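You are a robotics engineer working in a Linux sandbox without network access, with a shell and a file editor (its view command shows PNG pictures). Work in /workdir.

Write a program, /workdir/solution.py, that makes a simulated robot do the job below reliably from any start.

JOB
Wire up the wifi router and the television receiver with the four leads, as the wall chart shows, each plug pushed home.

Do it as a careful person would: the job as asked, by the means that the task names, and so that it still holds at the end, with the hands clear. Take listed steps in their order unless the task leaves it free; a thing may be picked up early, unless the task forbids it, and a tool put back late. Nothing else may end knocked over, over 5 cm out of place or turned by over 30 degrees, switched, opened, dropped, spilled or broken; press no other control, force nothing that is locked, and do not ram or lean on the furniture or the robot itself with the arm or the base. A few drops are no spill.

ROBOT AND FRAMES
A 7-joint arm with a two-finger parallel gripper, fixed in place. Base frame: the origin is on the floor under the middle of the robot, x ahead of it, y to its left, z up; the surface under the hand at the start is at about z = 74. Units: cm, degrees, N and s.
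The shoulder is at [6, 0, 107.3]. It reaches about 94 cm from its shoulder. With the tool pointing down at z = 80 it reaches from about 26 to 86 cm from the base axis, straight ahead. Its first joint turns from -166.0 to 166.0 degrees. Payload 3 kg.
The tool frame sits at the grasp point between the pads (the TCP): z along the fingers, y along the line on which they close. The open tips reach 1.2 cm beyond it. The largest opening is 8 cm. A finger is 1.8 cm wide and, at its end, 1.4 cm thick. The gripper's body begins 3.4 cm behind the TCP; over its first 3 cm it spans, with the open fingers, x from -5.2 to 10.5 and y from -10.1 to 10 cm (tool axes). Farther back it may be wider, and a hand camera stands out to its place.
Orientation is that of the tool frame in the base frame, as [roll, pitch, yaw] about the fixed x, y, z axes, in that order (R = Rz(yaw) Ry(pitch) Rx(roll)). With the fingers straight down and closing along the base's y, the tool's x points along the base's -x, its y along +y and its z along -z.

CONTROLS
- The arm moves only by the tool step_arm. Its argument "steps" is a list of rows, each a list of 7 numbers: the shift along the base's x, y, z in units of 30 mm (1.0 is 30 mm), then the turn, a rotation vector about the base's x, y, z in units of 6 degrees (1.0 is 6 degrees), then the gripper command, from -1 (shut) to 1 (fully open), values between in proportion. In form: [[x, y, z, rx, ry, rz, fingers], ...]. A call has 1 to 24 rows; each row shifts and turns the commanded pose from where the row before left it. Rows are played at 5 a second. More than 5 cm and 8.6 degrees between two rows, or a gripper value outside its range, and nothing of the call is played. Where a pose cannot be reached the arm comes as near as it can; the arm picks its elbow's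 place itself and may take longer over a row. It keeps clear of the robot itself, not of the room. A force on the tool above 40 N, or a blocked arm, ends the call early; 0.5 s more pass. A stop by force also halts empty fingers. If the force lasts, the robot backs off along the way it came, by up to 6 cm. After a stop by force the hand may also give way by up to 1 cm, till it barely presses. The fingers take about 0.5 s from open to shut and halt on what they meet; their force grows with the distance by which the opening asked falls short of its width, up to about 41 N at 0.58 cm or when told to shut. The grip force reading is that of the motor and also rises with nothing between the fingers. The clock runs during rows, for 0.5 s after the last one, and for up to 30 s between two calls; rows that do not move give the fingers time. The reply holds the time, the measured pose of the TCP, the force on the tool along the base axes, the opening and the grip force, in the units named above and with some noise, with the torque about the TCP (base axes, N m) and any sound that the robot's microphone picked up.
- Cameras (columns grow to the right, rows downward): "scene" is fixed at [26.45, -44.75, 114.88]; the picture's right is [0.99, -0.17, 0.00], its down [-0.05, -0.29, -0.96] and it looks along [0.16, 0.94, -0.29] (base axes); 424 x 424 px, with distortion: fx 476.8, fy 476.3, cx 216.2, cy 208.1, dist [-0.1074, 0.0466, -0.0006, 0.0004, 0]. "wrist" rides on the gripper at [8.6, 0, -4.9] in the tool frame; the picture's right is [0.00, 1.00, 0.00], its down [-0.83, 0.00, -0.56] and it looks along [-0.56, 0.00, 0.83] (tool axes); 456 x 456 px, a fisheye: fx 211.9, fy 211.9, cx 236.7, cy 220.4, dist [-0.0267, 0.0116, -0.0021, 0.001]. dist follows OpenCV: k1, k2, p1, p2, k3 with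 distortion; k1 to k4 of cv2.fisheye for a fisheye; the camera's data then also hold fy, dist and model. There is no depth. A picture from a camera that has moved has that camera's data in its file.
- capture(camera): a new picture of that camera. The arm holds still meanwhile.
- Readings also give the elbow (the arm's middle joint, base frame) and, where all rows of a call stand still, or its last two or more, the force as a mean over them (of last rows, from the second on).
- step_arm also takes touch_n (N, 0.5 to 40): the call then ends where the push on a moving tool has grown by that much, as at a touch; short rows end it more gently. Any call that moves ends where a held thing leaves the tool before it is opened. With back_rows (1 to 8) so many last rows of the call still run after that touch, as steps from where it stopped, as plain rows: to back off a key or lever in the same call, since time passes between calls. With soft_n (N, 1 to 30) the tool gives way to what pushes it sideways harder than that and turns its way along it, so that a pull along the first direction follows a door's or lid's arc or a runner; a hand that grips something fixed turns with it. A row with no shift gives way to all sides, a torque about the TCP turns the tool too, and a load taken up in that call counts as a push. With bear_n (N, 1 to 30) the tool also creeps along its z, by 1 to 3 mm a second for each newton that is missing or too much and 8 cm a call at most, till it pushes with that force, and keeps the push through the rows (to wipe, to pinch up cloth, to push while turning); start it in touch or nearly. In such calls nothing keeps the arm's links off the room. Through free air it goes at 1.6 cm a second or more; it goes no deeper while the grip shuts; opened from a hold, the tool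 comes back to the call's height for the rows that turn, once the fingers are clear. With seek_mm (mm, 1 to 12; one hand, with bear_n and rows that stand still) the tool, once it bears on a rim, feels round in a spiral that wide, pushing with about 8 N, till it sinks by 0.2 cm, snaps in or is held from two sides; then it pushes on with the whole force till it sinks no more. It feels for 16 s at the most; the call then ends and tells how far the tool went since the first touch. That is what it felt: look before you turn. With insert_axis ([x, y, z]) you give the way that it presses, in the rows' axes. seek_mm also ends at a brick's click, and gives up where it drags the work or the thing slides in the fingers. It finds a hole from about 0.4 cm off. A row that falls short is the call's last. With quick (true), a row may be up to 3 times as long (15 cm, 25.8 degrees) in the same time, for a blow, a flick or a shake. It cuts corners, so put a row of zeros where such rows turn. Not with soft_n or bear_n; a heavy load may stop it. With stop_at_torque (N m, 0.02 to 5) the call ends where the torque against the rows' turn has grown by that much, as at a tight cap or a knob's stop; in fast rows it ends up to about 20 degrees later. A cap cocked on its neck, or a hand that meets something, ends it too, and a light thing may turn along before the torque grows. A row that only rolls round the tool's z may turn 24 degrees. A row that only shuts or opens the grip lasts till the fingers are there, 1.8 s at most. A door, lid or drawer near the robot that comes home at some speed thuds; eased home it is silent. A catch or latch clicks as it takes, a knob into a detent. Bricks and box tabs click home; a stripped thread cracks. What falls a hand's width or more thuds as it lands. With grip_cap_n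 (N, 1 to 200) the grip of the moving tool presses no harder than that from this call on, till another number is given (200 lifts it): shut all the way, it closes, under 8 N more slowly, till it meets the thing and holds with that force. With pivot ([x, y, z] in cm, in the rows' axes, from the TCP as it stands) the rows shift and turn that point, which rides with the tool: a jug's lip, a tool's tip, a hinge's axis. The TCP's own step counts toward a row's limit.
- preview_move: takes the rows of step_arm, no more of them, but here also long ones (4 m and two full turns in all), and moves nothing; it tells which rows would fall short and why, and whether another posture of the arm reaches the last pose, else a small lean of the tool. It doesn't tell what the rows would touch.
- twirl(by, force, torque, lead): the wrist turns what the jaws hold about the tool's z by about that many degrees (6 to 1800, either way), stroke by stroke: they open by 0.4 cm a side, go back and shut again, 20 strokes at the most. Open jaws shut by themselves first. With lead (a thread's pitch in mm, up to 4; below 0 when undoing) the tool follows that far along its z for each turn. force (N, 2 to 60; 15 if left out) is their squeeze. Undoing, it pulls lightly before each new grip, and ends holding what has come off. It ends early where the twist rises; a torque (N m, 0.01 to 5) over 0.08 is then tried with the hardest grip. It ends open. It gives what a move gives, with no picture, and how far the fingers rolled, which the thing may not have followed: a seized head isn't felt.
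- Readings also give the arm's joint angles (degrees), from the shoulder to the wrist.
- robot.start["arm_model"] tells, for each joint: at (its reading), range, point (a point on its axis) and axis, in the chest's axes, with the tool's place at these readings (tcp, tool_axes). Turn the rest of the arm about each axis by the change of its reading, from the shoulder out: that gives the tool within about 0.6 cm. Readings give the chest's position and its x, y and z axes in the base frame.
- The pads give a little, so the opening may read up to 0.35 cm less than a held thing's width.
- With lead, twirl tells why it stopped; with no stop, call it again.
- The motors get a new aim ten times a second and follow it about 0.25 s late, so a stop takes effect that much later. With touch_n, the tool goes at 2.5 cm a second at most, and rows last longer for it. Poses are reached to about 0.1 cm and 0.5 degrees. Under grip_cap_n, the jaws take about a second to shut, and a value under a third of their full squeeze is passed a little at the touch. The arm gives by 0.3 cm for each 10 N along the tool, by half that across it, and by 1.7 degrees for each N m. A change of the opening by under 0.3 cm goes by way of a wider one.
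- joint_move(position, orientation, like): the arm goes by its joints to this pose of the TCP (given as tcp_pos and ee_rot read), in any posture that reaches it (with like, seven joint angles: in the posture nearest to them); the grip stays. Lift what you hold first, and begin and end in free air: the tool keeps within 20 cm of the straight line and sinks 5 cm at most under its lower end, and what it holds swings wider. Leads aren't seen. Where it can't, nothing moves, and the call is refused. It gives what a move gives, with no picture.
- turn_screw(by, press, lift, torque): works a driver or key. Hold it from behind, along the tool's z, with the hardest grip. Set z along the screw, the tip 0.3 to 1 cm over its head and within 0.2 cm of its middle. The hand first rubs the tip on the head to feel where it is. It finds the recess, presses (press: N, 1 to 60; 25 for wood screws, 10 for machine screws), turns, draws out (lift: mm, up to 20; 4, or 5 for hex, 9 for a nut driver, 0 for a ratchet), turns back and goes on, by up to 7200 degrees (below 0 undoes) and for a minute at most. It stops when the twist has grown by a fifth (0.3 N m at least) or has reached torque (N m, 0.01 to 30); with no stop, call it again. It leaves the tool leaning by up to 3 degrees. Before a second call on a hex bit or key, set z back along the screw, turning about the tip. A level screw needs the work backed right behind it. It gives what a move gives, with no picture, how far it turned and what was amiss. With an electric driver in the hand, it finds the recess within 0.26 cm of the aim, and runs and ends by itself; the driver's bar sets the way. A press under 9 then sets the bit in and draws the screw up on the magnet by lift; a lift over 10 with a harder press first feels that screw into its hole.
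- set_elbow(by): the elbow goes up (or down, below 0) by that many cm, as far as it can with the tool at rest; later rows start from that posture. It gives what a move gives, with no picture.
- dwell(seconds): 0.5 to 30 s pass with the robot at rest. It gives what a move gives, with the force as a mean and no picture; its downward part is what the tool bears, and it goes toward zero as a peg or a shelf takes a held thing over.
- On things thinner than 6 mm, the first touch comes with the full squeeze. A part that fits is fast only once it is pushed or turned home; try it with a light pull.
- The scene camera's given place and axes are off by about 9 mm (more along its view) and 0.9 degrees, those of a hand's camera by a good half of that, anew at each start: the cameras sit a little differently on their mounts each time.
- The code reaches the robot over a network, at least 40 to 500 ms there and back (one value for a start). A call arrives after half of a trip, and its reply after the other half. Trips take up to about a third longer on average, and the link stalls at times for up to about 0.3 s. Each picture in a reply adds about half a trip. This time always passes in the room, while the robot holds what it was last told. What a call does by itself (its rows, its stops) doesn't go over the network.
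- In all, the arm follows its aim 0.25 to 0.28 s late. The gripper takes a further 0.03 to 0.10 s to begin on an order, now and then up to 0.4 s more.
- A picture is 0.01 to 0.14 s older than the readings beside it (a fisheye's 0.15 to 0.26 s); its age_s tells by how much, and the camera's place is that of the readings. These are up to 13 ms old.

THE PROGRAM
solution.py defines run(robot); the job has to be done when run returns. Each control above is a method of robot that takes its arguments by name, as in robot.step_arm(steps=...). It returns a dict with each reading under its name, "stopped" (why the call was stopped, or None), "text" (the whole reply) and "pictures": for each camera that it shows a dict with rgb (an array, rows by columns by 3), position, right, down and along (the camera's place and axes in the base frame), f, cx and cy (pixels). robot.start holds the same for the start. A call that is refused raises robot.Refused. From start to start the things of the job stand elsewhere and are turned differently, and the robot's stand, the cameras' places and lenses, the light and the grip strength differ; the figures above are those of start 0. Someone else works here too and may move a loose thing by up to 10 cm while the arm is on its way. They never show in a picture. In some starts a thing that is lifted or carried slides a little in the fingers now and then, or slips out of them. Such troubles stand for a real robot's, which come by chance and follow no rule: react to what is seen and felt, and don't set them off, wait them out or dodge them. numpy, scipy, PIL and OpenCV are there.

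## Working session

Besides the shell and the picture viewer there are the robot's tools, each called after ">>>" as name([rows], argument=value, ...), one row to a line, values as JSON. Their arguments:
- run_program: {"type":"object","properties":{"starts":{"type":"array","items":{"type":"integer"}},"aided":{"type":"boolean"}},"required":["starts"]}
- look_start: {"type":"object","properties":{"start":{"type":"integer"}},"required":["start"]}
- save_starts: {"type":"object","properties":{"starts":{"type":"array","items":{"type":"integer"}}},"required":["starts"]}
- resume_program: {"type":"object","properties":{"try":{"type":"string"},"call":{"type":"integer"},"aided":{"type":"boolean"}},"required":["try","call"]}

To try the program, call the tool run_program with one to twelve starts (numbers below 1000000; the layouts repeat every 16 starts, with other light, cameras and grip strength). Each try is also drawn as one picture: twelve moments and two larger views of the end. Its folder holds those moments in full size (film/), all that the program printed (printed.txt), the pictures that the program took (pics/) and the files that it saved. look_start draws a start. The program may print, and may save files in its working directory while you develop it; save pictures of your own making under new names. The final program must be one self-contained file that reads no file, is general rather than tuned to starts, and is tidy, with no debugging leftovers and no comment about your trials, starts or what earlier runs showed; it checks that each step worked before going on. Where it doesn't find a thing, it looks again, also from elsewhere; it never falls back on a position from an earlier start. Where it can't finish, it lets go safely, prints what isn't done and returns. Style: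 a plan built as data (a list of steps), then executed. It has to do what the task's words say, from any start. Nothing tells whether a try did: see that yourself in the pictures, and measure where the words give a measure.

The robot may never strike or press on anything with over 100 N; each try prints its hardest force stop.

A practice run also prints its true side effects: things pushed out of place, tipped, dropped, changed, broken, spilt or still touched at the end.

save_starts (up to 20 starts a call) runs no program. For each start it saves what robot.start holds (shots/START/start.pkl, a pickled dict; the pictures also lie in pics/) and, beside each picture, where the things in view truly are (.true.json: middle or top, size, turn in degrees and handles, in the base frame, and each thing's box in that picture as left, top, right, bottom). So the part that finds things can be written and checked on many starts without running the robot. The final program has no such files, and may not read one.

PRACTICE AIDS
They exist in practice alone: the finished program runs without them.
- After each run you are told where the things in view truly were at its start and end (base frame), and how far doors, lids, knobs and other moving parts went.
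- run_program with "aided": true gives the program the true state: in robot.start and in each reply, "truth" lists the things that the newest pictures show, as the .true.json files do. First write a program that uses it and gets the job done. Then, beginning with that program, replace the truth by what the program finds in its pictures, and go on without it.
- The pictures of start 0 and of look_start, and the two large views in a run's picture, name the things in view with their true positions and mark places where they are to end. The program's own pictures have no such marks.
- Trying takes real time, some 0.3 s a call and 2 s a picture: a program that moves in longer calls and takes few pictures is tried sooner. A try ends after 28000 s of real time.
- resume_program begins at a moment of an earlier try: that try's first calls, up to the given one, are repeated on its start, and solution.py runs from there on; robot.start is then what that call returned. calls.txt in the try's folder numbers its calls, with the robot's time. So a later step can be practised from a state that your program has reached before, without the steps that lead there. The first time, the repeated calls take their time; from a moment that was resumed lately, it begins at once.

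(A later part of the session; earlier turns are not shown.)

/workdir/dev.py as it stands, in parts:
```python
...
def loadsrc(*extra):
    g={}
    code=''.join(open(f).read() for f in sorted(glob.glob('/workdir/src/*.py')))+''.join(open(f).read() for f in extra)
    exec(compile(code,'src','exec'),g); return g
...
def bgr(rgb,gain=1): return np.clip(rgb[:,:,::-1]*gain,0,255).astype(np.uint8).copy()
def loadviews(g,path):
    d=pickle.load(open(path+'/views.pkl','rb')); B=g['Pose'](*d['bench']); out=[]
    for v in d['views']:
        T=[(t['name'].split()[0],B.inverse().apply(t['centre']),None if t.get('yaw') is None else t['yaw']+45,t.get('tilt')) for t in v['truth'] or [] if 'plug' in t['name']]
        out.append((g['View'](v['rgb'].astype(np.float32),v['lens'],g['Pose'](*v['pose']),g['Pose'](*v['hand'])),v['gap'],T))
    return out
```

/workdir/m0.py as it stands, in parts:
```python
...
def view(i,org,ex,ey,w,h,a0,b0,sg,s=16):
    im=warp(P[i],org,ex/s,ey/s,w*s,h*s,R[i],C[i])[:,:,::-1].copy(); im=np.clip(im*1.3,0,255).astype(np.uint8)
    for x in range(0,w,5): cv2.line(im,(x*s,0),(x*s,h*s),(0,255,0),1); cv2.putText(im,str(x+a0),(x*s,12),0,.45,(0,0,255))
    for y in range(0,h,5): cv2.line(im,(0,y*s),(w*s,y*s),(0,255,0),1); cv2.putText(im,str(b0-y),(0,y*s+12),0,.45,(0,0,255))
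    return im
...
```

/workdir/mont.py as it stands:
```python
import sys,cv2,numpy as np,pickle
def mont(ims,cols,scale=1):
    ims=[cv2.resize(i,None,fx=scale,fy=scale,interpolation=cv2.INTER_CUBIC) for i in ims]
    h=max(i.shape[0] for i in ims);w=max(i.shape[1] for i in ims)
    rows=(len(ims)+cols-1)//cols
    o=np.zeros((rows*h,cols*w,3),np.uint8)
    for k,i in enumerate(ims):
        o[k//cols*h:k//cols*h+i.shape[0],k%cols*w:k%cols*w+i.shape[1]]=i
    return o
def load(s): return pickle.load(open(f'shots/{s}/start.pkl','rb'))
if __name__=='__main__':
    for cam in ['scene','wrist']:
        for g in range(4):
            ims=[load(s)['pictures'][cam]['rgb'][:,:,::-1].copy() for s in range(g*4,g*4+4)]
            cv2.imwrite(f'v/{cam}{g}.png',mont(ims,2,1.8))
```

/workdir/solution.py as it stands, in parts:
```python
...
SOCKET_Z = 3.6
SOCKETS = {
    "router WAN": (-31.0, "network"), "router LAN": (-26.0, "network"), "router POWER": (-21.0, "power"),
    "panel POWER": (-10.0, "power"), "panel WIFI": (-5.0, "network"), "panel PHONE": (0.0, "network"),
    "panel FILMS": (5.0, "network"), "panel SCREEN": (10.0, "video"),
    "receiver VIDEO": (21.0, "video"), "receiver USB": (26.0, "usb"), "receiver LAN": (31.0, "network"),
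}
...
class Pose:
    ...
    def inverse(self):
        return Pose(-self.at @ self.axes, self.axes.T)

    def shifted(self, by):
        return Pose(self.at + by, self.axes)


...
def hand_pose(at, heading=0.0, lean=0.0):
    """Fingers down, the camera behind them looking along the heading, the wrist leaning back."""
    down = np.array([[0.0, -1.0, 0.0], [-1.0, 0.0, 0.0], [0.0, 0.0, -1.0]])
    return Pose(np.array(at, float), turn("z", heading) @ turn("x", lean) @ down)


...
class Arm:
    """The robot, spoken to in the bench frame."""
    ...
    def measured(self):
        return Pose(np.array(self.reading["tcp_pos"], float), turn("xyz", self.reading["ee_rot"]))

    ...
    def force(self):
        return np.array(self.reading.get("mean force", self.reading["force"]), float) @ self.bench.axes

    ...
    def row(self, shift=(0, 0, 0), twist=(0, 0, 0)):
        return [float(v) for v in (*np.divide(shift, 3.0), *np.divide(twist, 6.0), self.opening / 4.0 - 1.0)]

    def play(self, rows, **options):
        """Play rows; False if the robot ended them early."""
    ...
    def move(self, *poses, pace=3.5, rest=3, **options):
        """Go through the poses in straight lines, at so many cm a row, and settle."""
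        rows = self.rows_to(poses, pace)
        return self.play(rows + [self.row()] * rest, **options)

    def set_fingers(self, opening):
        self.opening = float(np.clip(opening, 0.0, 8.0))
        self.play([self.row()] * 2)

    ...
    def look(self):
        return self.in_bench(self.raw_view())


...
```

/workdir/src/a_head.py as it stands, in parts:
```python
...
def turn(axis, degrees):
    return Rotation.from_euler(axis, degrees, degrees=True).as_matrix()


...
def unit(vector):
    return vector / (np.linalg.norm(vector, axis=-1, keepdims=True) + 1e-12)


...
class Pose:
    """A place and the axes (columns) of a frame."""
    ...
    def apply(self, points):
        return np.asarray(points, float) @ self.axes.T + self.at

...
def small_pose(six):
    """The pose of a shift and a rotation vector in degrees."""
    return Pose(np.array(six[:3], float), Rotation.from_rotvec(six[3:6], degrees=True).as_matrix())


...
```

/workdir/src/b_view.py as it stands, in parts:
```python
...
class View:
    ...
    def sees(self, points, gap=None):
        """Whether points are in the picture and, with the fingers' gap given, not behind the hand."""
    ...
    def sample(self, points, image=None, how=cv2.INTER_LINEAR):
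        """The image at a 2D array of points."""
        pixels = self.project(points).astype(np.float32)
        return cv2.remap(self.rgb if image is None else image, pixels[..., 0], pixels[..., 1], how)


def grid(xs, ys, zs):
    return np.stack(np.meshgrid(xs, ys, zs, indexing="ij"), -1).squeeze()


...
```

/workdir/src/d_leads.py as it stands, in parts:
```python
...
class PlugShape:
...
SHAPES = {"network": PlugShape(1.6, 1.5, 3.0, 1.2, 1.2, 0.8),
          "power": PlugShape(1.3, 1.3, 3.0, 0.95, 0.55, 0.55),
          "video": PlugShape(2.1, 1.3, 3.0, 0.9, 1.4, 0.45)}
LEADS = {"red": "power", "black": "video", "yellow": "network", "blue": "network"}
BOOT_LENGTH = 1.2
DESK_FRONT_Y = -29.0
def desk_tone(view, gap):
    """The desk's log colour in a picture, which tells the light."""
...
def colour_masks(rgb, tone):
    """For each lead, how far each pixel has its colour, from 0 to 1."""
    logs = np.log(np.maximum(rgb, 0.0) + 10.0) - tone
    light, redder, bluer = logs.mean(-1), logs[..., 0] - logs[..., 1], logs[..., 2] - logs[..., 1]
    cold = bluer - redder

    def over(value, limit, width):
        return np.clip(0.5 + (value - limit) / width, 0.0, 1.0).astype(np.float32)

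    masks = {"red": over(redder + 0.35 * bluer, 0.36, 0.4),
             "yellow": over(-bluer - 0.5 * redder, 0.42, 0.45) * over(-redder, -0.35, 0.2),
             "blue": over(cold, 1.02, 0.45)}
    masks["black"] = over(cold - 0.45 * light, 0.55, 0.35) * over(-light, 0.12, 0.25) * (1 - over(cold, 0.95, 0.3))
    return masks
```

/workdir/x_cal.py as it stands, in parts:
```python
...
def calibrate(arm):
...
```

View /workdir/v/a.png

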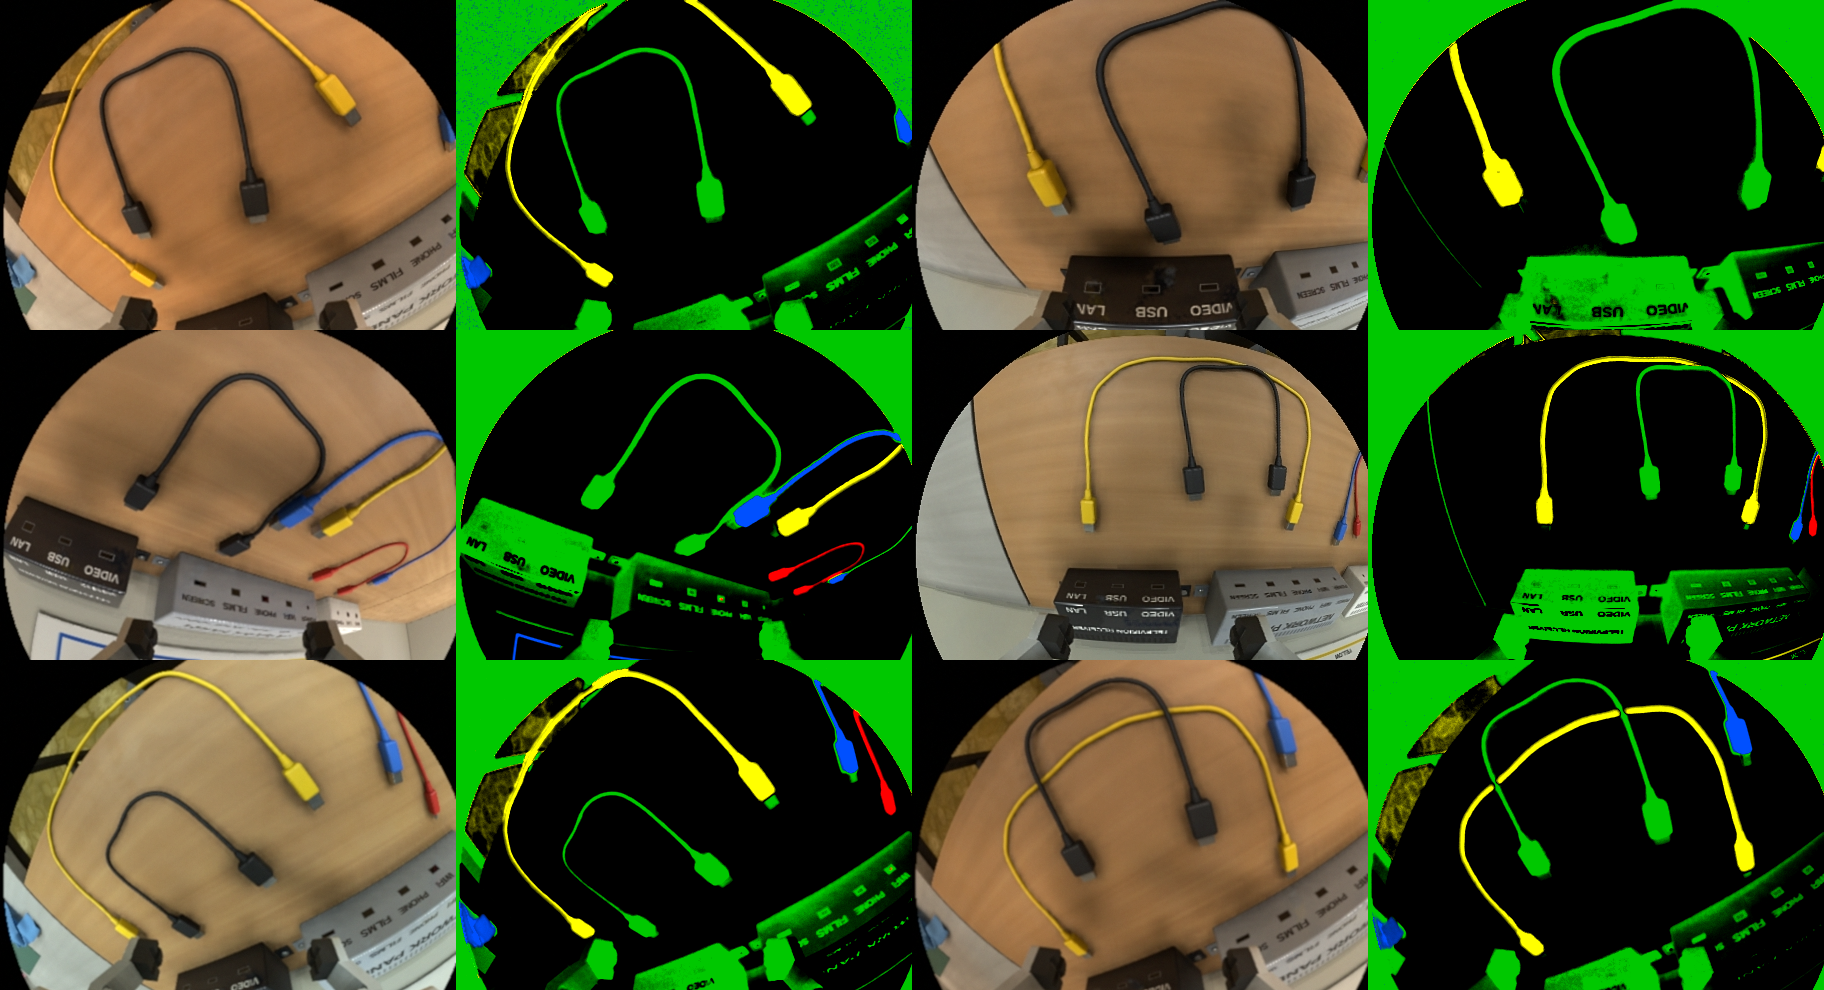

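```bash
cd /workdir; python3 - <<'E'
s=open('src/d_leads.py').read()
s=s.replace('''* (1 - over(cold, 0.95, 0.3))
    return masks
''','''
    masks["black"] *= 1 - cv2.dilate(over(cold, 1.05, 0.2), np.ones((5, 5)))
    return masks


@dataclass(frozen=True)
class Sight:
    """A view with the leads' colours picked out."""
    view: View
    gap: float
    masks: dict

    @staticmethod
    def of(view, gap):
        return Sight(view, gap, colour_masks(view.rgb, desk_tone(view, gap)))

    def mask(self, colour, points):
        """The colour's mask at a 2D array of points, and where it can be trusted."""
        trusted = self.view.sees(points, self.gap)
        if colour in ("black", "yellow"):
            eye = self.view.pose.at
            floor = eye + (points - eye) * (eye[2] / np.maximum(eye[2] - points[..., 2:], 1e-3))
            trusted &= (floor[..., 1] > DESK_FRONT_Y + 0.3) & (np.abs(floor[..., 0]) < 60)
            if colour == "black":
                trusted &= floor[..., 1] < -0.3
        return self.view.sample(points, self.masks[colour]), trusted


MAP_CELL = 0.15
MAP_X, MAP_Y = np.arange(-52, 52, MAP_CELL), np.arange(-36, 2, MAP_CELL)


def desk_map(sights, colour, height=0.8):
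    """Where a colour lies on the desk, as seen from the steepest views."""
    points = grid(MAP_X, MAP_Y, height)
    total, weight = np.zeros(points.shape[:2]), np.full(points.shape[:2], 1e-6)
    for sight in sights:
        mask, trusted = sight.mask(colour, points)
        steep = trusted * unit(sight.view.pose.at - points)[..., 2].clip(0) ** 10
        total += mask * steep
        weight += steep
    return (total / weight).astype(np.float32)


def spot_plugs(layer, shape):
    """Plug-like places in a desk map, best first, as (fit, pose)."""
    cells = np.arange(-24, 25) * MAP_CELL
    best, headings = np.full(layer.shape, -1.0, np.float32), np.zeros(layer.shape)
    for heading in range(-180, 180, 10):
        x, y = np.moveaxis(grid(cells, cells, 0) @ turn("z", heading), -1, 0)[:2]
        x, half, end = np.abs(x), shape.width / 2, shape.length / 2
        parts = [(0.8, (x < half - 0.1) & (np.abs(y) < end - 0.1)),
                 (0.2, (x < 0.25) & (y < -end) & (y > -end - 1.9)),
                 (-0.45, (x > half + 0.25) & (x < half + 0.7) & (np.abs(y) < end)),
                 (-0.25, (x > 0.6) & (x < half + 0.3) & (y < -end - 0.5) & (y > -end - 1.6)),
                 (-0.3, (x < half) & (y > end + 1.1) & (y < end + 1.8))]
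        score = cv2.filter2D(layer, -1, sum(w * part / part.sum() for w, part in parts).astype(np.float32))
        headings[score > best] = heading
        best = np.maximum(best, score)
    tops = np.argwhere((best == ndimage.maximum_filter(best, 17)) & (best > 0.45))
    return sorted(((float(best[i, j]), Pose(np.array([MAP_X[i], MAP_Y[j], shape.height / 2]), turn("z", headings[i, j])))
                   for i, j in tops), key=lambda spot: -spot[0])


def to_segment(points, start, end):
    """The distance of points from a segment, and how far along it they are."""
    along = np.clip((points - start) @ (end - start) / ((end - start) @ (end - start) + 1e-12), 0, 1)
    return np.linalg.norm(points - start - along[..., None] * (end - start), axis=-1), along


class Outline:
    """A plug's silhouette in one sight, on a plane through the plug that faces the camera."""

    def __init__(self, sight, colour, pose):
        self.shape = shape = SHAPES[LEADS[colour]]
        self.eye = sight.view.pose.at
        self.range = np.linalg.norm(pose.at - self.eye)
        ahead = unit(pose.at - self.eye)
        right = unit(np.cross(sight.view.pose.axes[:, 1], ahead))
        self.axes = np.c_[right, np.cross(ahead, right), ahead]
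        self.pixel = self.range / sight.view.lens["f"]
        cells = np.arange(-3.6, 3.6, max(self.pixel, 0.055))
        plane = grid(cells, cells, self.range)
        points = self.eye + plane @ self.axes.T
        mask, used = sight.mask(colour, points)
        for other in LEADS:
            if other not in (colour, "black"):
                used &= ~ndimage.binary_dilation(sight.mask(other, points)[0] > 0.5, iterations=2)
        flat, end = plane[..., :2], shape.length / 2
        depth = self.distance(flat, pose)
        used &= depth < 0.5
        cable = self.flatten(pose.apply([[0, -end - BOOT_LENGTH - 0.5, 0], [0, -end - 4, -0.3]]))[0]
        used &= to_segment(flat, *cable)[0] > 0.55
        if colour == "black":
            nose = self.box_distance(flat, pose, (0, end + shape.nose_length / 2, 0),
                                     (shape.nose_width, shape.nose_length, shape.nose_height))
            used &= (nose > 0.25) | (depth < -0.15)
        self.flat, self.mask = flat[used], mask[used]

    def flatten(self, points):
        local = (points - self.eye) @ self.axes
        scale = self.range / np.maximum(local[:, 2], 1.0)
        return local[:, :2] * scale[:, None], scale

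    def box_distance(self, flat, pose, middle, size, rounding=0.2):
        corners = middle + grid(*[(-1, 1)] * 3).reshape(-1, 3) * (np.array(size) / 2 - rounding)
        corners = self.flatten(pose.apply(corners))[0]
        corners = corners[cv2.convexHull(corners.astype(np.float32), returnPoints=False).ravel()]
        edges = list(zip(corners, np.roll(corners, -1, 0)))
        distance = np.min([to_segment(flat, a, b)[0] for a, b in edges], 0)
        inside = np.all([(flat - a) @ [a[1] - b[1], b[0] - a[0]] > 0 for a, b in edges], 0)
        return np.where(inside, -distance, distance) - rounding

    def distance(self, flat, pose):
        """How far points of the plane lie outside the body and its boot."""
        shape = self.shape
        body = self.box_distance(flat, pose, (0, 0, 0), (shape.width, shape.length, shape.height))
        ends, scale = self.flatten(pose.apply([[0, -shape.length / 2, 0], [0, -shape.length / 2 - BOOT_LENGTH, 0]]))
        distance, along = to_segment(flat, *ends)
        return np.minimum(body, distance - (0.43 * scale[0] * (1 - along) + 0.3 * scale[1] * along))

    def drawn(self, pose, blur=0.8):
        return 0.5 - 0.5 * np.tanh(self.distance(self.flat, pose) / (blur * self.pixel))


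def fit_plug(sights, colour, guess, spread=(3, 3, 0.3, 6, 6, 60)):
    """Fit a plug's pose, trusting the guess within the spread (shifts and turns in its own axes).

    Gives the pose and the overlap of the silhouettes in the sight that fits worst."""
    values, spread = np.zeros(6), np.array(spread, float)
    for blur in (3.0, 1.5, 0.8):
        outlines = [Outline(sight, colour, guess @ small_pose(values)) for sight in sights]
        outlines = [outline for outline in outlines if len(outline.mask) > 60]
        if not outlines:
            return guess, 0.0

        def misfit(trial):
            pose = guess @ small_pose(trial)
            return np.concatenate([o.drawn(pose, blur) - o.mask for o in outlines] + [0.7 * trial / spread])

        values = least_squares(misfit, values, x_scale=[0.1, 0.1, 0.1, 4, 4, 4], max_nfev=10, ftol=1e-3).x
    pose = guess @ small_pose(values)
    pairs = [(outline.drawn(pose), outline.mask) for outline in outlines]
    return pose, min(np.minimum(*pair).sum() / (np.maximum(*pair).sum() + 20.0) for pair in pairs)


def heading_of(pose):
    return float(np.degrees(np.arctan2(-pose.axes[0, 1], pose.axes[1, 1])))
''')
open('src/d_leads.py','w').write(s)
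E
cat >> dev.py <<'E'
def drawfit(g,sight,colour,pose,size=220):
    o=g['Outline'](sight,colour,pose); c=np.linspace(-3.6,3.6,size); plane=g['grid'](c,c,o.range).transpose(1,0,2)[::-1,::-1]
    im=bgr(sight.view.sample(o.eye+plane@o.axes.T,how=cv2.INTER_CUBIC),1.5); d=o.distance(plane[...,:2],pose)
    im[abs(d)<3.6/size*.8]=(0,255,0); return im
def ang(g,p): return np.round(g['Rotation'].from_matrix(p.axes).as_euler('ZXY',degrees=True),1)
E
cat > t_fit.py <<'E'
from dev import *; import time
g=loadsrc(); globals().update(g)
ims=[]
for s in [0,4,6,7]:
    V=loadviews(g,f'runs/006_start{s}'); S=[Sight.of(v,gap) for v,gap,T in V]; T=sum([v[2] for v in V],[])
    for c in LEADS:
        t=time.time(); sp=spot_plugs(desk_map(S[-4:-1],c),SHAPES[LEADS[c]]); t1=time.time()-t
        out=[]
        for f,p in sp[:2]:
            near=sorted([q for q in S if q.view.sees(p.at,8)],key=lambda q:np.linalg.norm(q.view.pose.at-p.at))[:3]
            t=time.time(); q,iou=fit_plug(near,c,p)
            tr=min([x for x in T if x[0]==c],key=lambda x:np.linalg.norm(x[1]-q.at))
            out.append(f"{((q.at-tr[1])@q.axes).round(2)} z{q.at[2]:.2f} dh{heading_of(q)-tr[2]:.1f} {ang(g,q)[1:]} iou{iou:.2f}")
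            ims.append(drawfit(g,near[0],c,q))
        print(s,c[:3],[round(f,2) for f,_ in sp],' | '.join(out))
print(t1,time.time()-t)
cv2.imwrite('v/a.png',mont(ims,8))
E
python3 t_fit.py
```

```text
0 red [0.97, 0.94, 0.48, 0.47, 0.46, 0.46] [-0.01  0.17 -0.14] z0.49 dh0.5 [0.7 0.4] iou0.88 | [ 0.07  0.15 -0.03] z0.60 dh-0.8 [-1.5 -0.9] iou0.87
0 bla [0.93, 0.92] [ 0.03  0.16 -0.05] z0.57 dh-0.7 [-1.4 12.6] iou0.85 | [-0.03  0.25 -0.07] z0.56 dh-0.5 [  0.6 -14.9] iou0.81
0 yel [0.97, 0.97, 0.5, 0.49, 0.48, 0.47, 0.46] [ 0.04 -0.1  -0.02] z0.71 dh-0.1 [ 0.9 -2.5] iou0.90 | [ 0.05 -0.2   0.03] z0.76 dh-0.8 [-0.8 -2.9] iou0.87
0 blu [0.97, 0.93] [ 0.05 -0.09 -0.02] z0.72 dh-0.2 [-1.9 -4.8] iou0.78 | [ 0.05 -0.05  0.11] z0.82 dh11.2 [-13.4  25.8] iou0.62
4 red [0.98, 0.96, 0.49, 0.48, 0.47, 0.46] [-0.11  0.04  0.03] z0.64 dh2.8 [-3.  11.5] iou0.87 | [-0.08  0.08  0.  ] z0.61 dh-0.0 [-0.1  3.2] iou0.88
4 bla [0.96, 0.94] [-0.13  0.15 -0.09] z0.55 dh1.2 [-2.4 18.2] iou0.86 | [-0.17  0.19  0.04] z0.58 dh0.6 [  1.5 -22.4] iou0.87
4 yel [0.96, 0.95, 0.48, 0.46, 0.46, 0.46] [-0.11 -0.2   0.15] z0.84 dh-0.6 [ 2.1 -1.7] iou0.89 | [-0.17 -0.08  0.03] z0.74 dh-0.2 [0.8 5.8] iou0.89
4 blu [0.98, 0.97] [-0.13 -0.07 -0.01] z0.74 dh8.5 [-11.3  19.4] iou0.65 | [-0.16 -0.06  0.03] z0.79 dh0.8 [-0.4 21.2] iou0.79
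6 red [0.96, 0.96, 0.46, 0.46, 0.45] [-0.12 -0.03 -0.03] z0.67 dh-1.3 [-0.4 -9.1] iou0.87 | [-0.17  0.02 -0.09] z0.66 dh0.2 [-1.1  8. ] iou0.81
6 bla [0.94, 0.94] [-0.15  0.2  -0.08] z0.60 dh0.2 [  0.4 -19.6] iou0.85 | [-0.19  0.36 -0.05] z0.61 dh0.6 [  1.  -23.7] iou0.86
6 yel [0.97, 0.96, 0.46] [-0.17 -0.1  -0.01] z0.80 dh-1.0 [ 0.2 -5.2] iou0.87 | [-0.17 -0.08 -0.1 ] z0.72 dh0.0 [ 0.9 -1.2] iou0.90
6 blu [0.96, 0.94, 0.55] [-0.09  0.04 -0.19] z0.62 dh-2.3 [ -3.5 -11.9] iou0.89 | [-0.05 -0.01 -0.12] z0.74 dh-0.0 [-1.1 26.9] iou0.86
7 red [0.97, 0.97, 0.51, 0.49, 0.48] [-0.01  0.16 -0.01] z0.59 dh-0.1 [-0.5 -4.6] iou0.85 | [-0.03  0.16  0.06] z0.67 dh-0.1 [-0.  18.4] iou0.89
7 bla [0.96, 0.93] [-0.08  0.2   0.  ] z0.59 dh0.5 [-1.2 -1.8] iou0.88 | [-0.07  0.19 -0.07] z0.52 dh0.9 [-0.4  2.4] iou0.88
7 yel [0.96, 0.95, 0.47, 0.47, 0.45] [-0.05 -0.1   0.02] z0.72 dh-0.1 [-0.7 -1.5] iou0.90 | [-0.04 -0.1  -0.05] z0.65 dh-2.0 [-3.6 -3.2] iou0.88
7 blu [0.96, 0.94] [-0.2   0.1  -0.16] z0.59 dh7.0 [-8.3 16. ] iou0.68 | [-0.07 -0.09  0.06] z0.75 dh0.5 [-1.8 -3.3] iou0.80
0.6255178451538086 0.38573384284973145
```

View /workdir/v/a.png

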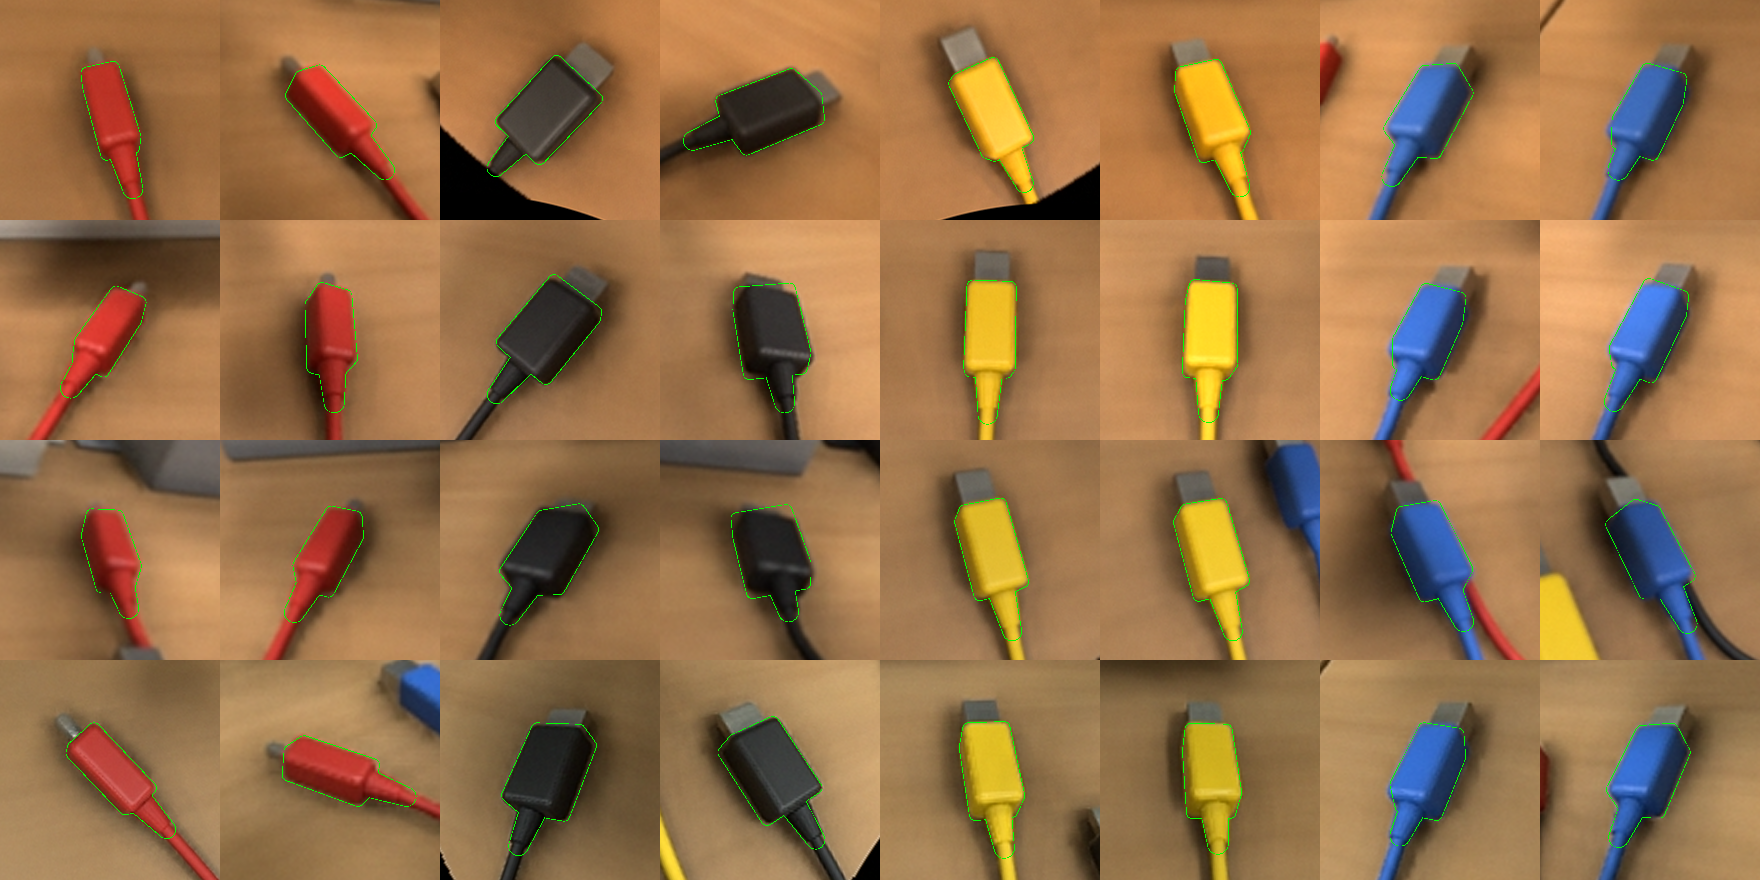

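```bash
cd /workdir; sed -i 's/"blue": over(cold, 1.02, 0.45)/"blue": over(cold, 0.8, 0.5) * over(-redder, 0.25, 0.2)/' src/d_leads.py
cat > x_prim.py <<'E'
_LOG=open('dbg.txt','w')
def dbg(*a): print(*a,file=_LOG,flush=True)
def ang(p): return np.round(Rotation.from_matrix(p.axes).as_euler('ZXY',degrees=True),1)
def sight(arm): return Sight.of(arm.look(),arm.gap)
def survey(arm):
    S=[]; xs=(-22,0,22) if arm.pose.at[0]<0 else (22,0,-22)
    for x in xs:
        arm.move(hand_pose((x,-10,19),0,0)); S.append(sight(arm))
    T=[(t['name'][:3],arm.bench.inverse().apply(t['centre']).round(1).tolist(),(t.get('yaw') or 0)+45,t.get('tilt')) for t in arm.robot.truth if 'plug' in t['name']]
    dbg('truth',T)
    return S
def plugs(S,c):
    return [p for f,p in spot_plugs(desk_map(S,c),SHAPES[LEADS[c]]) if f>.6 and p.at[1]<-3.5]
LEAN=10
def pick(arm,c,p):
    sh=SHAPES[LEADS[c]]; h=heading_of(p); ahead=p.axes[:,1]
    arm.opening=4.0
    top=p.at*[1,1,0]+ahead*2.5+[0,0,11]; top[1]=min(top[1],-4)
    arm.move(hand_pose(top,h,0)); a=sight(arm)
    arm.move(hand_pose(p.at*[1,1,0]+[0,0,7],h,LEAN)); b=sight(arm)
    q,iou=fit_plug([a,b],c,p); dbg(c,'fit',q.at.round(2),ang(q),round(iou,2))
    h=heading_of(q); at=q.at*[1,1,0]-q.axes[:,1]*0.15
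    arm.opening=sh.width+1.0
    arm.move(hand_pose(at+[0,0,3.5],h,LEAN))
    ok=arm.move(hand_pose(at+[0,0,1.5],h,LEAN),pace=.5,touch_n=4); dbg('down',ok,arm.pose.at.round(2))
    arm.set_fingers(0); dbg('gap',arm.gap,arm.reading['gripper_force']); sight(arm)
    flat=Pose(np.array([*q.at[:2],sh.height/2]),turn('z',h))
    held=arm.pose.inverse()@flat; held=Pose(held.at*[1,0,1],(hand_pose((0,0,0),0,LEAN).axes).T)
    return held
def insert(arm,c,held,name,via=()):
    sh=SHAPES[LEADS[c]]; x=SOCKETS[name][0]
    def hand(gapy,dz=0): return Pose(np.array([x,-gapy,SOCKET_Z+dz])-sh.tip,np.eye(3))@held.inverse()
    arm.move(arm.pose.shifted([0,0,5]),*via,hand(3,2),hand(1.0),pace=2); s=sight(arm); arm.robot.capture(camera='scene')
    dbg('carried',arm.gap,arm.force.round(1),arm.reading['stopped'])
    ok=arm.move(hand(-0.4),pace=.25,rest=0,touch_n=2.5); tip=(arm.pose@held).apply(sh.tip); dbg('touch',ok,tip.round(2))
    arm.play([arm.row()]*2,bear_n=18,seek_mm=4,insert_axis=[float(v) for v in arm.bench.axes[:,1]])
    tip=(arm.pose@held).apply(sh.tip); dbg('seek',tip.round(2),arm.reading['time_s'],arm.reading['text'].split('\\n')[-1] if 0 else [l for l in arm.reading['text'].split('\n') if l.startswith(('heard','stopped','the tool'))])
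    arm.aim=arm.measured(); sight(arm)
    arm.set_fingers(sh.width+1.0); dbg('released',arm.reading.get('heard'))
    arm.move(arm.pose.shifted([0,-1,5]),arm.pose.shifted([0,-5,9]),rest=0); arm.opening=8
E
cat > x_run.py <<'E'
def run(robot):
    arm=Arm(robot)
    import io,contextlib
    with contextlib.redirect_stdout(io.StringIO()): calibrate(arm)
    for c,side,name in [('red',1,'panel POWER'),('red',0,'router POWER'),('black',0,'panel SCREEN'),('black',1,'receiver VIDEO'),('yellow',0,'router WAN'),('yellow',1,'panel WIFI'),('blue',1,'receiver LAN'),('blue',0,'panel FILMS')]:
        S=survey(arm); P=sorted(plugs(S,c),key=lambda p:p.at[0]); dbg(c,[(p.at.round(1),heading_of(p)) for p in P])
        if not P: continue
        p=P[-1 if side else 0]
        held=pick(arm,c,p)
        x=SOCKETS[name][0]
        insert(arm,c,held,name,via=[hand_pose((x,-9,8),0,LEAN)] if abs(x-p.at[0])>15 else [])
    survey(arm)
E
cat src/*.py x_cal.py x_prim.py x_run.py shim.py > solution.py
```

```text
(no output)
```

>>> run_program(starts=[0,3], aided=true)

```text
start 0: the program ran to its end; ended at 292 s after 200 calls; force stops 0; side effects: none; picture: runs/007_start0/film.png
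truly, at the start (base frame, cm): yellow lead middle [37.5, 17.7, 74.2]; yellow plug middle [33.2, 35.0, 74.7], turned -33.0 degrees; yellow plug middle [55.0, 20.9, 74.7], turned -33.0 degrees; blue lead middle [12.2, 48.8, 74.3]; blue plug middle [11.0, 66.6, 74.7], turned -43.0 degrees; blue plug middle [30.0, 48.8, 74.7], turned -43.0 degrees; red lead middle [17.0, 49.5, 74.3]; red plug middle [16.4, 59.7, 74.6], turned -29.0 degrees; red plug middle [26.0, 54.4, 74.6], turned -29.0 degrees; black lead middle [36.8, 22.7, 74.3]; black plug middle [42.7, 31.0, 74.6], turned -68.0 degrees; black plug middle [46.8, 20.8, 74.6], turned -68.0 degrees
truly, at the end (base frame, cm): yellow lead middle [22.9, 50.5, 75.2]; yellow plug middle [19.3, 69.2, 77.6], turned -44.0 degrees; yellow plug middle [37.7, 50.8, 77.6], turned -44.0 degrees; blue lead middle [45.4, 26.1, 75.5]; blue plug middle [44.8, 43.7, 77.7], turned -45.0 degrees; blue plug middle [63.2, 25.4, 77.6], turned -45.0 degrees; red lead middle [39.5, 30.6, 74.5]; red plug middle [32.5, 43.0, 74.9], turned -4.0 degrees; red plug middle [52.9, 29.7, 74.7], turned -59.0 degrees; black lead middle [46.0, 30.1, 76.6]; black plug middle [48.2, 40.0, 77.6], turned -45.0 degrees; black plug middle [56.0, 32.3, 77.6], turned -45.0 degrees

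start 3: the program ran to its end; ended at 328 s after 200 calls; force stops 0; side effects: none; picture: runs/007_start3/film.png
truly, at the start (base frame, cm): yellow lead middle [31.4, 16.3, 74.2]; yellow plug middle [28.7, 33.9, 74.7], turned -38.0 degrees; yellow plug middle [49.1, 17.8, 74.7], turned -38.0 degrees; blue lead middle [5.7, 44.4, 74.3]; blue plug middle [7.2, 62.2, 74.7], turned -52.0 degrees; blue plug middle [23.3, 41.7, 74.7], turned -52.0 degrees; red lead middle [15.2, 46.4, 74.3]; red plug middle [16.1, 56.6, 74.6], turned -38.0 degrees; red plug middle [24.8, 49.8, 74.6], turned -38.0 degrees; black lead middle [37.1, 21.8, 74.3]; black plug middle [37.4, 32.0, 74.6], turned -35.0 degrees; black plug middle [46.5, 25.8, 74.6], turned -35.0 degrees
truly, at the end (base frame, cm): yellow lead middle [24.2, 51.5, 77.6]; yellow plug middle [12.4, 69.0, 77.6], turned -40.0 degrees; yellow plug middle [30.8, 50.6, 77.6], turned -38.0 degrees; blue lead middle [38.3, 26.2, 75.4]; blue plug middle [37.6, 43.8, 77.6], turned -47.0 degrees; blue plug middle [56.1, 25.4, 77.6], turned -45.0 degrees; red lead middle [17.1, 52.0, 76.6]; red plug middle [19.2, 62.0, 77.6], turned -45.0 degrees; red plug middle [27.0, 54.2, 77.6], turned -45.0 degrees; black lead middle [39.0, 30.1, 76.5]; black plug middle [41.1, 40.1, 77.6], turned -45.0 degrees; black plug middle [48.9, 32.3, 77.6], turned -45.0 degrees
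```

```bash
cd /workdir; cut -c1-260 runs/007_start0/dbg.txt | grep -v '^truth' | sed 's/stopped in row 2: //; s/the commanded pose is now.*//'; cat > film.py <<'E'
from dev import *
# montage of a run's captures: film.py run camera [step] [first] [last]
import os
run,cam=sys.argv[1:3]; step=int(sys.argv[3]) if len(sys.argv)>3 else 1
fs=sorted(glob.glob(f'{run}/pics/*_{cam}.png'))[int(sys.argv[4]) if len(sys.argv)>4 else 0:int(sys.argv[5]) if len(sys.argv)>5 else None:step]
ims=[]
for f in fs:
    im=cv2.imread(f)
    if cam=='wrist': im=im[::-1,::-1][90:].copy()
    im=np.clip(im*1.25,0,255).astype(np.uint8); cv2.putText(im,os.path.basename(f)[:3],(5,20),0,.6,(0,255,0),2); ims.append(im)
cv2.imwrite('v/a.png',mont(ims,4 if len(ims)>9 else 3,1))
E
python3 film.py runs/007_start0 scene
```

```text
red [(array([-26.5, -10.2,   0.6]), 19.999999999999996), (array([-16. ,  -7.1,   0.6]), 19.999999999999996)]
red fit [-15.91  -7.05   0.66] [16.5 -6.6  0.2] 0.93
down True [-15.9   -7.23   1.69]
gap 1.18 41.1
carried 1.18 [ 0.   0.4 -0.2] None
touch False [-10.05   0.02   3.63]
seek [-10.04   0.93   3.63] 55.3 ['the tool went since the first touch: [0.46, 0.5, 0.05]', 'heard: snap', 'it sank and bears again, or is held from two sides; 
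released None
red [(array([-26.1,  -9.6,   0.6]), 40.0)]
red fit [-26.1   -9.62   0.58] [41.1 -5.9 -0.4] 0.93
down True [-26.04  -9.68   1.53]
gap 1.16 41.4
carried 1.16 [-0.3  0.3 -0.2] None
touch False [-2.102e+01 -1.000e-02  3.560e+00]
seek [-21.04   0.93   3.56] 86.6 ['the tool went since the first touch: [0.42, 0.44, 0.02]', 'heard: snap', 'it sank and bears again, or is held from two sides; 
released None
black [(array([ 12.6, -11.4,   0.6]), -19.999999999999996), (array([ 22.7, -15.9,   0.6]), -19.999999999999996)]
black fit [ 12.64 -11.51   0.41] [-23.5  -7.1  -0.1] 0.93
down True [ 12.5  -11.54   1.53]
gap 1.99 41.2
carried 1.99 [-0.   0.4 -0. ] None
touch False [10.04  0.4   3.53]
seek [9.99 1.2  3.54] 114.9 ['the tool went since the first touch: [0.44, 0.5, 0.03]', 'heard: snap', 'it sank and bears again, or is held from two sides; 
released None
black [(array([ 23.4, -15.2,   0.6]), -59.99999999999999)]
black fit [ 23.55 -15.07   0.25] [-58.   -5.2  -1.8] 0.95
down True [ 23.53 -15.03   1.45]
gap 2.04 40.9
carried 2.04 [ 0.1  0.3 -0.4] None
touch False [21.1   0.29  3.59]
seek [20.98  1.18  3.59] 146.7 ['the tool went since the first touch: [0.5, 0.6, 0.01]', 'heard: snap', 'it sank and bears again, or is held from two sides; 
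released None
yellow [(array([  3. , -15.9,   0.8]), 9.999999999999998), (array([ 28.4, -10.4,   0.8]), 9.999999999999998)]
yellow fit [  2.96 -15.92   0.83] [12.3 -6.5 -1.2] 0.9
down True [  3.02 -16.18   1.51]
gap 1.52 40.7
carried 1.52 [-0.1  0.1 -0.2] None
touch False [-3.102e+01 -1.000e-02  3.570e+00]
seek [-31.07   1.12   3.57] 180.1 ['the tool went since the first touch: [0.39, 0.43, 0.03]', 'heard: snap', 'it sank and bears again, or is held from two sides; 
released None
yellow [(array([  7.7, -14.7,   0.8]), -59.99999999999999)]
yellow fit [  7.87 -14.59   0.79] [-59.3  -5.7   3.2] 0.93
down False [  7.59 -14.6    1.38]
gap 1.53 41.1
carried 1.53 [ 0.   0.1 -0.5] None
touch False [-5.06  0.26  3.5 ]
seek [-5.04  1.29  3.5 ] 213.0 ['the tool went since the first touch: [0.43, 0.39, 0.05]', 'heard: snap', 'it sank and bears again, or is held from two sides; 
released None
blue [(array([-35.1,  -9. ,   0.8]), -0.0), (array([-9. , -8.4,  0.8]), -0.0)]
blue fit [-9.08 -8.28  0.68] [ 2.1 -4.5  0.8] 0.93
down True [-9.11 -8.47  1.48]
gap 1.5 41.4
carried 1.5 [-0.3  0.1 -0.3] None
touch False [30.89  0.25  3.55]
seek [30.93  1.35  3.56] 248.8 ['the tool went since the first touch: [0.43, 0.43, 0.06]', 'heard: snap', 'it sank and bears again, or is held from two sides; 
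released None
blue [(array([-8.5, -7.7,  0.8]), 50.00000000000001)]
blue fit [-8.45 -7.69  0.67] [46.3 -6.9  1.8] 0.92
down True [-8.41 -7.71  1.47]
gap 1.49 40.9
carried 1.49 [-0.1  0.3 -0.4] None
touch False [4.96 0.18 3.65]
seek [4.97 1.27 3.61] 281.5 ['the tool went since the first touch: [0.41, 0.41, 0.02]', 'heard: snap', 'it sank and bears again, or is held from two sides; 
released None
```

View /workdir/v/a.png

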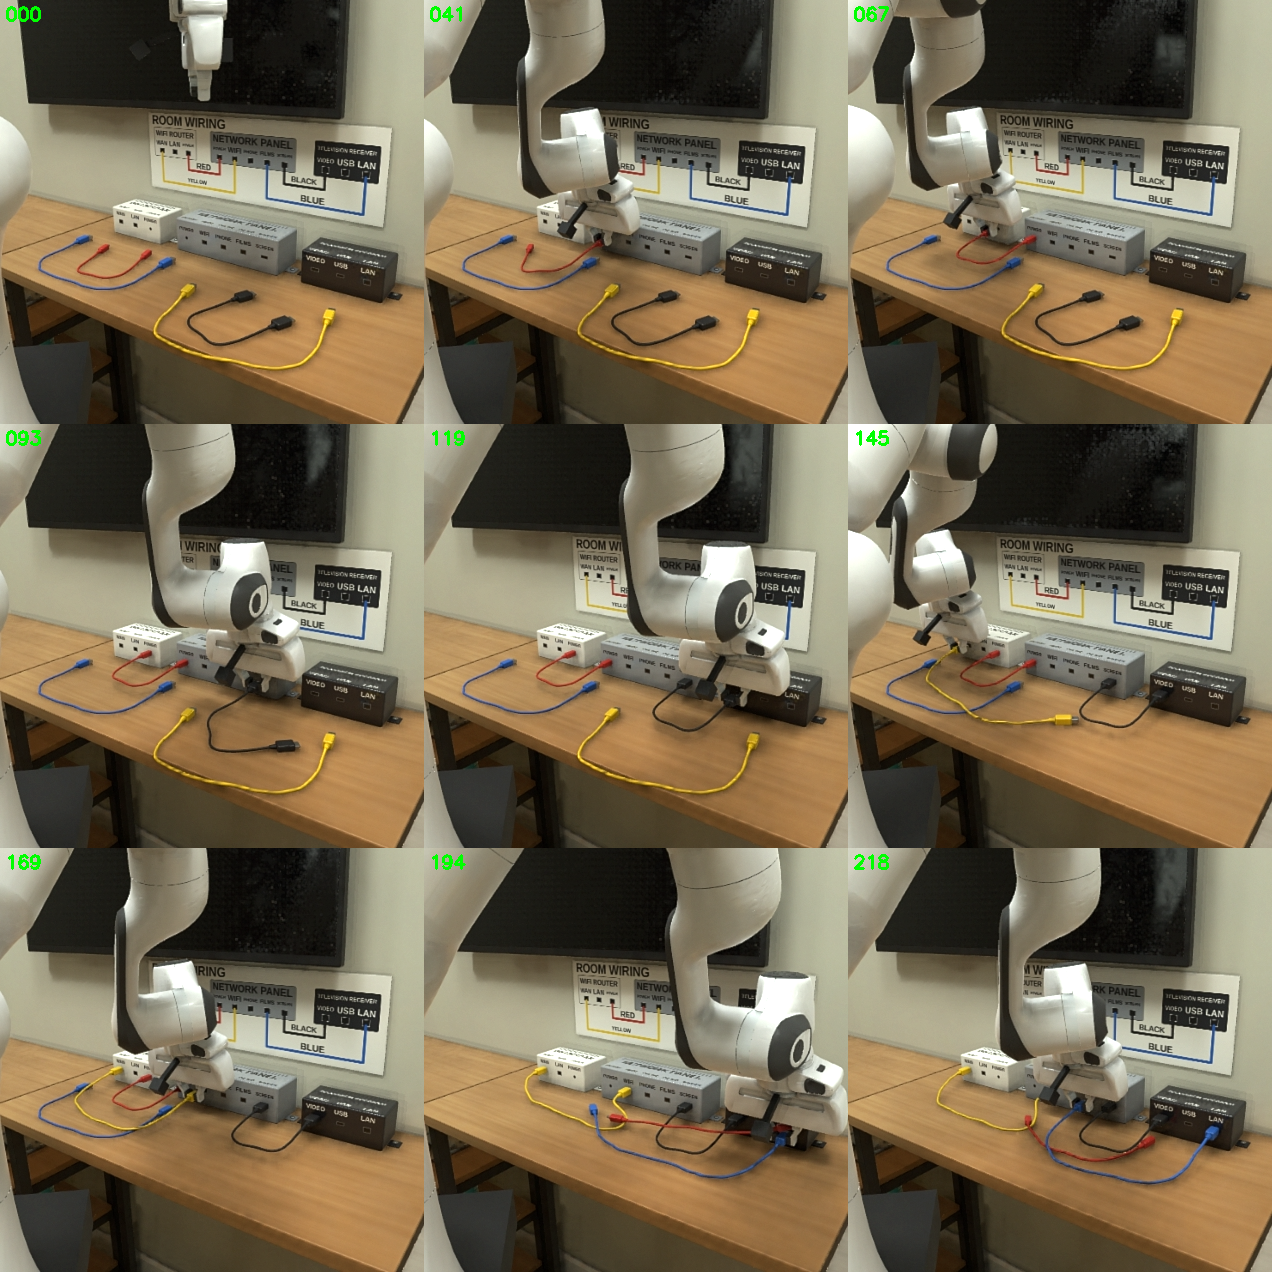

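```bash
cd /workdir; ls -l --time-style=full-iso runs/007_start*/rec.pkl runs/006_start*/rec.pkl | cut -c30-; n=$(ls runs/007_start0/pics/*wrist.png | wc -l); python3 film.py runs/007_start0 wrist 1 $((n-20)) $((n-8)); grep -E 'truth' runs/007_start3/dbg.txt | tail -1;  grep -vE 'truth|released|carried' runs/007_start3/dbg.txt | sed 's/stopped in row 2: .*//' | cut -c1-130 | tail -24
```

```text
3991 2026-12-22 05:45:37.104968253 +0000 runs/006_start0/rec.pkl
5375 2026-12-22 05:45:36.682938840 +0000 runs/006_start1/rec.pkl
0121 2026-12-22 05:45:17.089504415 +0000 runs/006_start2/rec.pkl
2770 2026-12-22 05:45:17.108107891 +0000 runs/006_start3/rec.pkl
4022 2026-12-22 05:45:26.270825695 +0000 runs/006_start4/rec.pkl
1376 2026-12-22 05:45:47.971086804 +0000 runs/006_start5/rec.pkl
6194 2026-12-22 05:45:24.330716128 +0000 runs/006_start6/rec.pkl
7114 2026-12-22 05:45:40.550901182 +0000 runs/006_start7/rec.pkl
1646 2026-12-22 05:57:21.917471864 +0000 runs/007_start0/rec.pkl
0245 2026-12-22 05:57:41.517470983 +0000 runs/007_start3/rec.pkl
truth [('yel', [-30.7, -1.4, 3.6], 5.0, 90), ('yel', [-4.7, -1.4, 3.6], 7.0, 90), ('blu', [5.0, -1.4, 3.6], -2.0, 90), ('blu', [31.0, -1.3, 3.6], 0.0, 90), ('red', [-20.9, -1.5, 3.6], 0.0, 90), ('red', [-9.9, -1.5, 3.6], 0.0, 90), ('bla', [10.0, -1.5, 3.6], 0.0, 90), ('bla', [21.1, -1.5, 3.6], 0.0, 90)]
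yellow [(array([  5.6, -14.9,   0.8]), 9.999999999999998), (array([ 31.5, -11.7,   0.8]), -0.0)]
yellow fit [  5.6  -14.81   0.76] [ 7.3 -7.1  0.3] 0.9
down True [  5.74 -14.83   1.45]
gap 1.57 21.1
touch False [-30.9    0.3    3.55]
seek [-30.9    1.22   3.54] 203.7 ['the tool went since the first touch: [0.43, 0.48, 0.04]', 'heard: snap', '
yellow [(array([  7.8, -15.6,   0.8]), -59.99999999999999)]
yellow fit [  7.83 -15.64   0.83] [-60.3  -5.8   0.1] 0.93
down True [  7.68 -15.64   1.52]
gap 1.55 20.8
touch False [-5.06 -0.16  3.47]
seek [-4.92  1.1   3.5 ] 239.3 ['the tool went since the first touch: [0.63, 0.59, 0.08]', 'heard: snap', '
blue [(array([-29.7,  -9.8,   0.8]), -0.0), (array([ -3.7, -12.9,   0.8]), -9.999999999999998)]
blue fit [ -3.77 -12.91   0.65] [-6.6 -3.8  0.9] 0.92
down False [ -3.82 -12.98   1.73]
gap 1.53 20.7
touch False [30.95  0.1   3.49]
seek [31.07  1.37  3.54] 279.4 ['the tool went since the first touch: [0.46, 0.44, 0.06]', 'heard: snap', '
blue [(array([ -9. , -13.7,   0.8]), 59.99999999999999)]
blue fit [ -8.95 -13.69   0.55] [60.6 -1.9  0.6] 0.88
down True [ -8.74 -13.66   1.47]
gap 1.54 21.0
touch False [5.03 0.38 3.59]
seek [5.05 1.49 3.53] 315.4 ['the tool went since the first touch: [0.62, 0.63, 0.01]', 'heard: snap', '
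```

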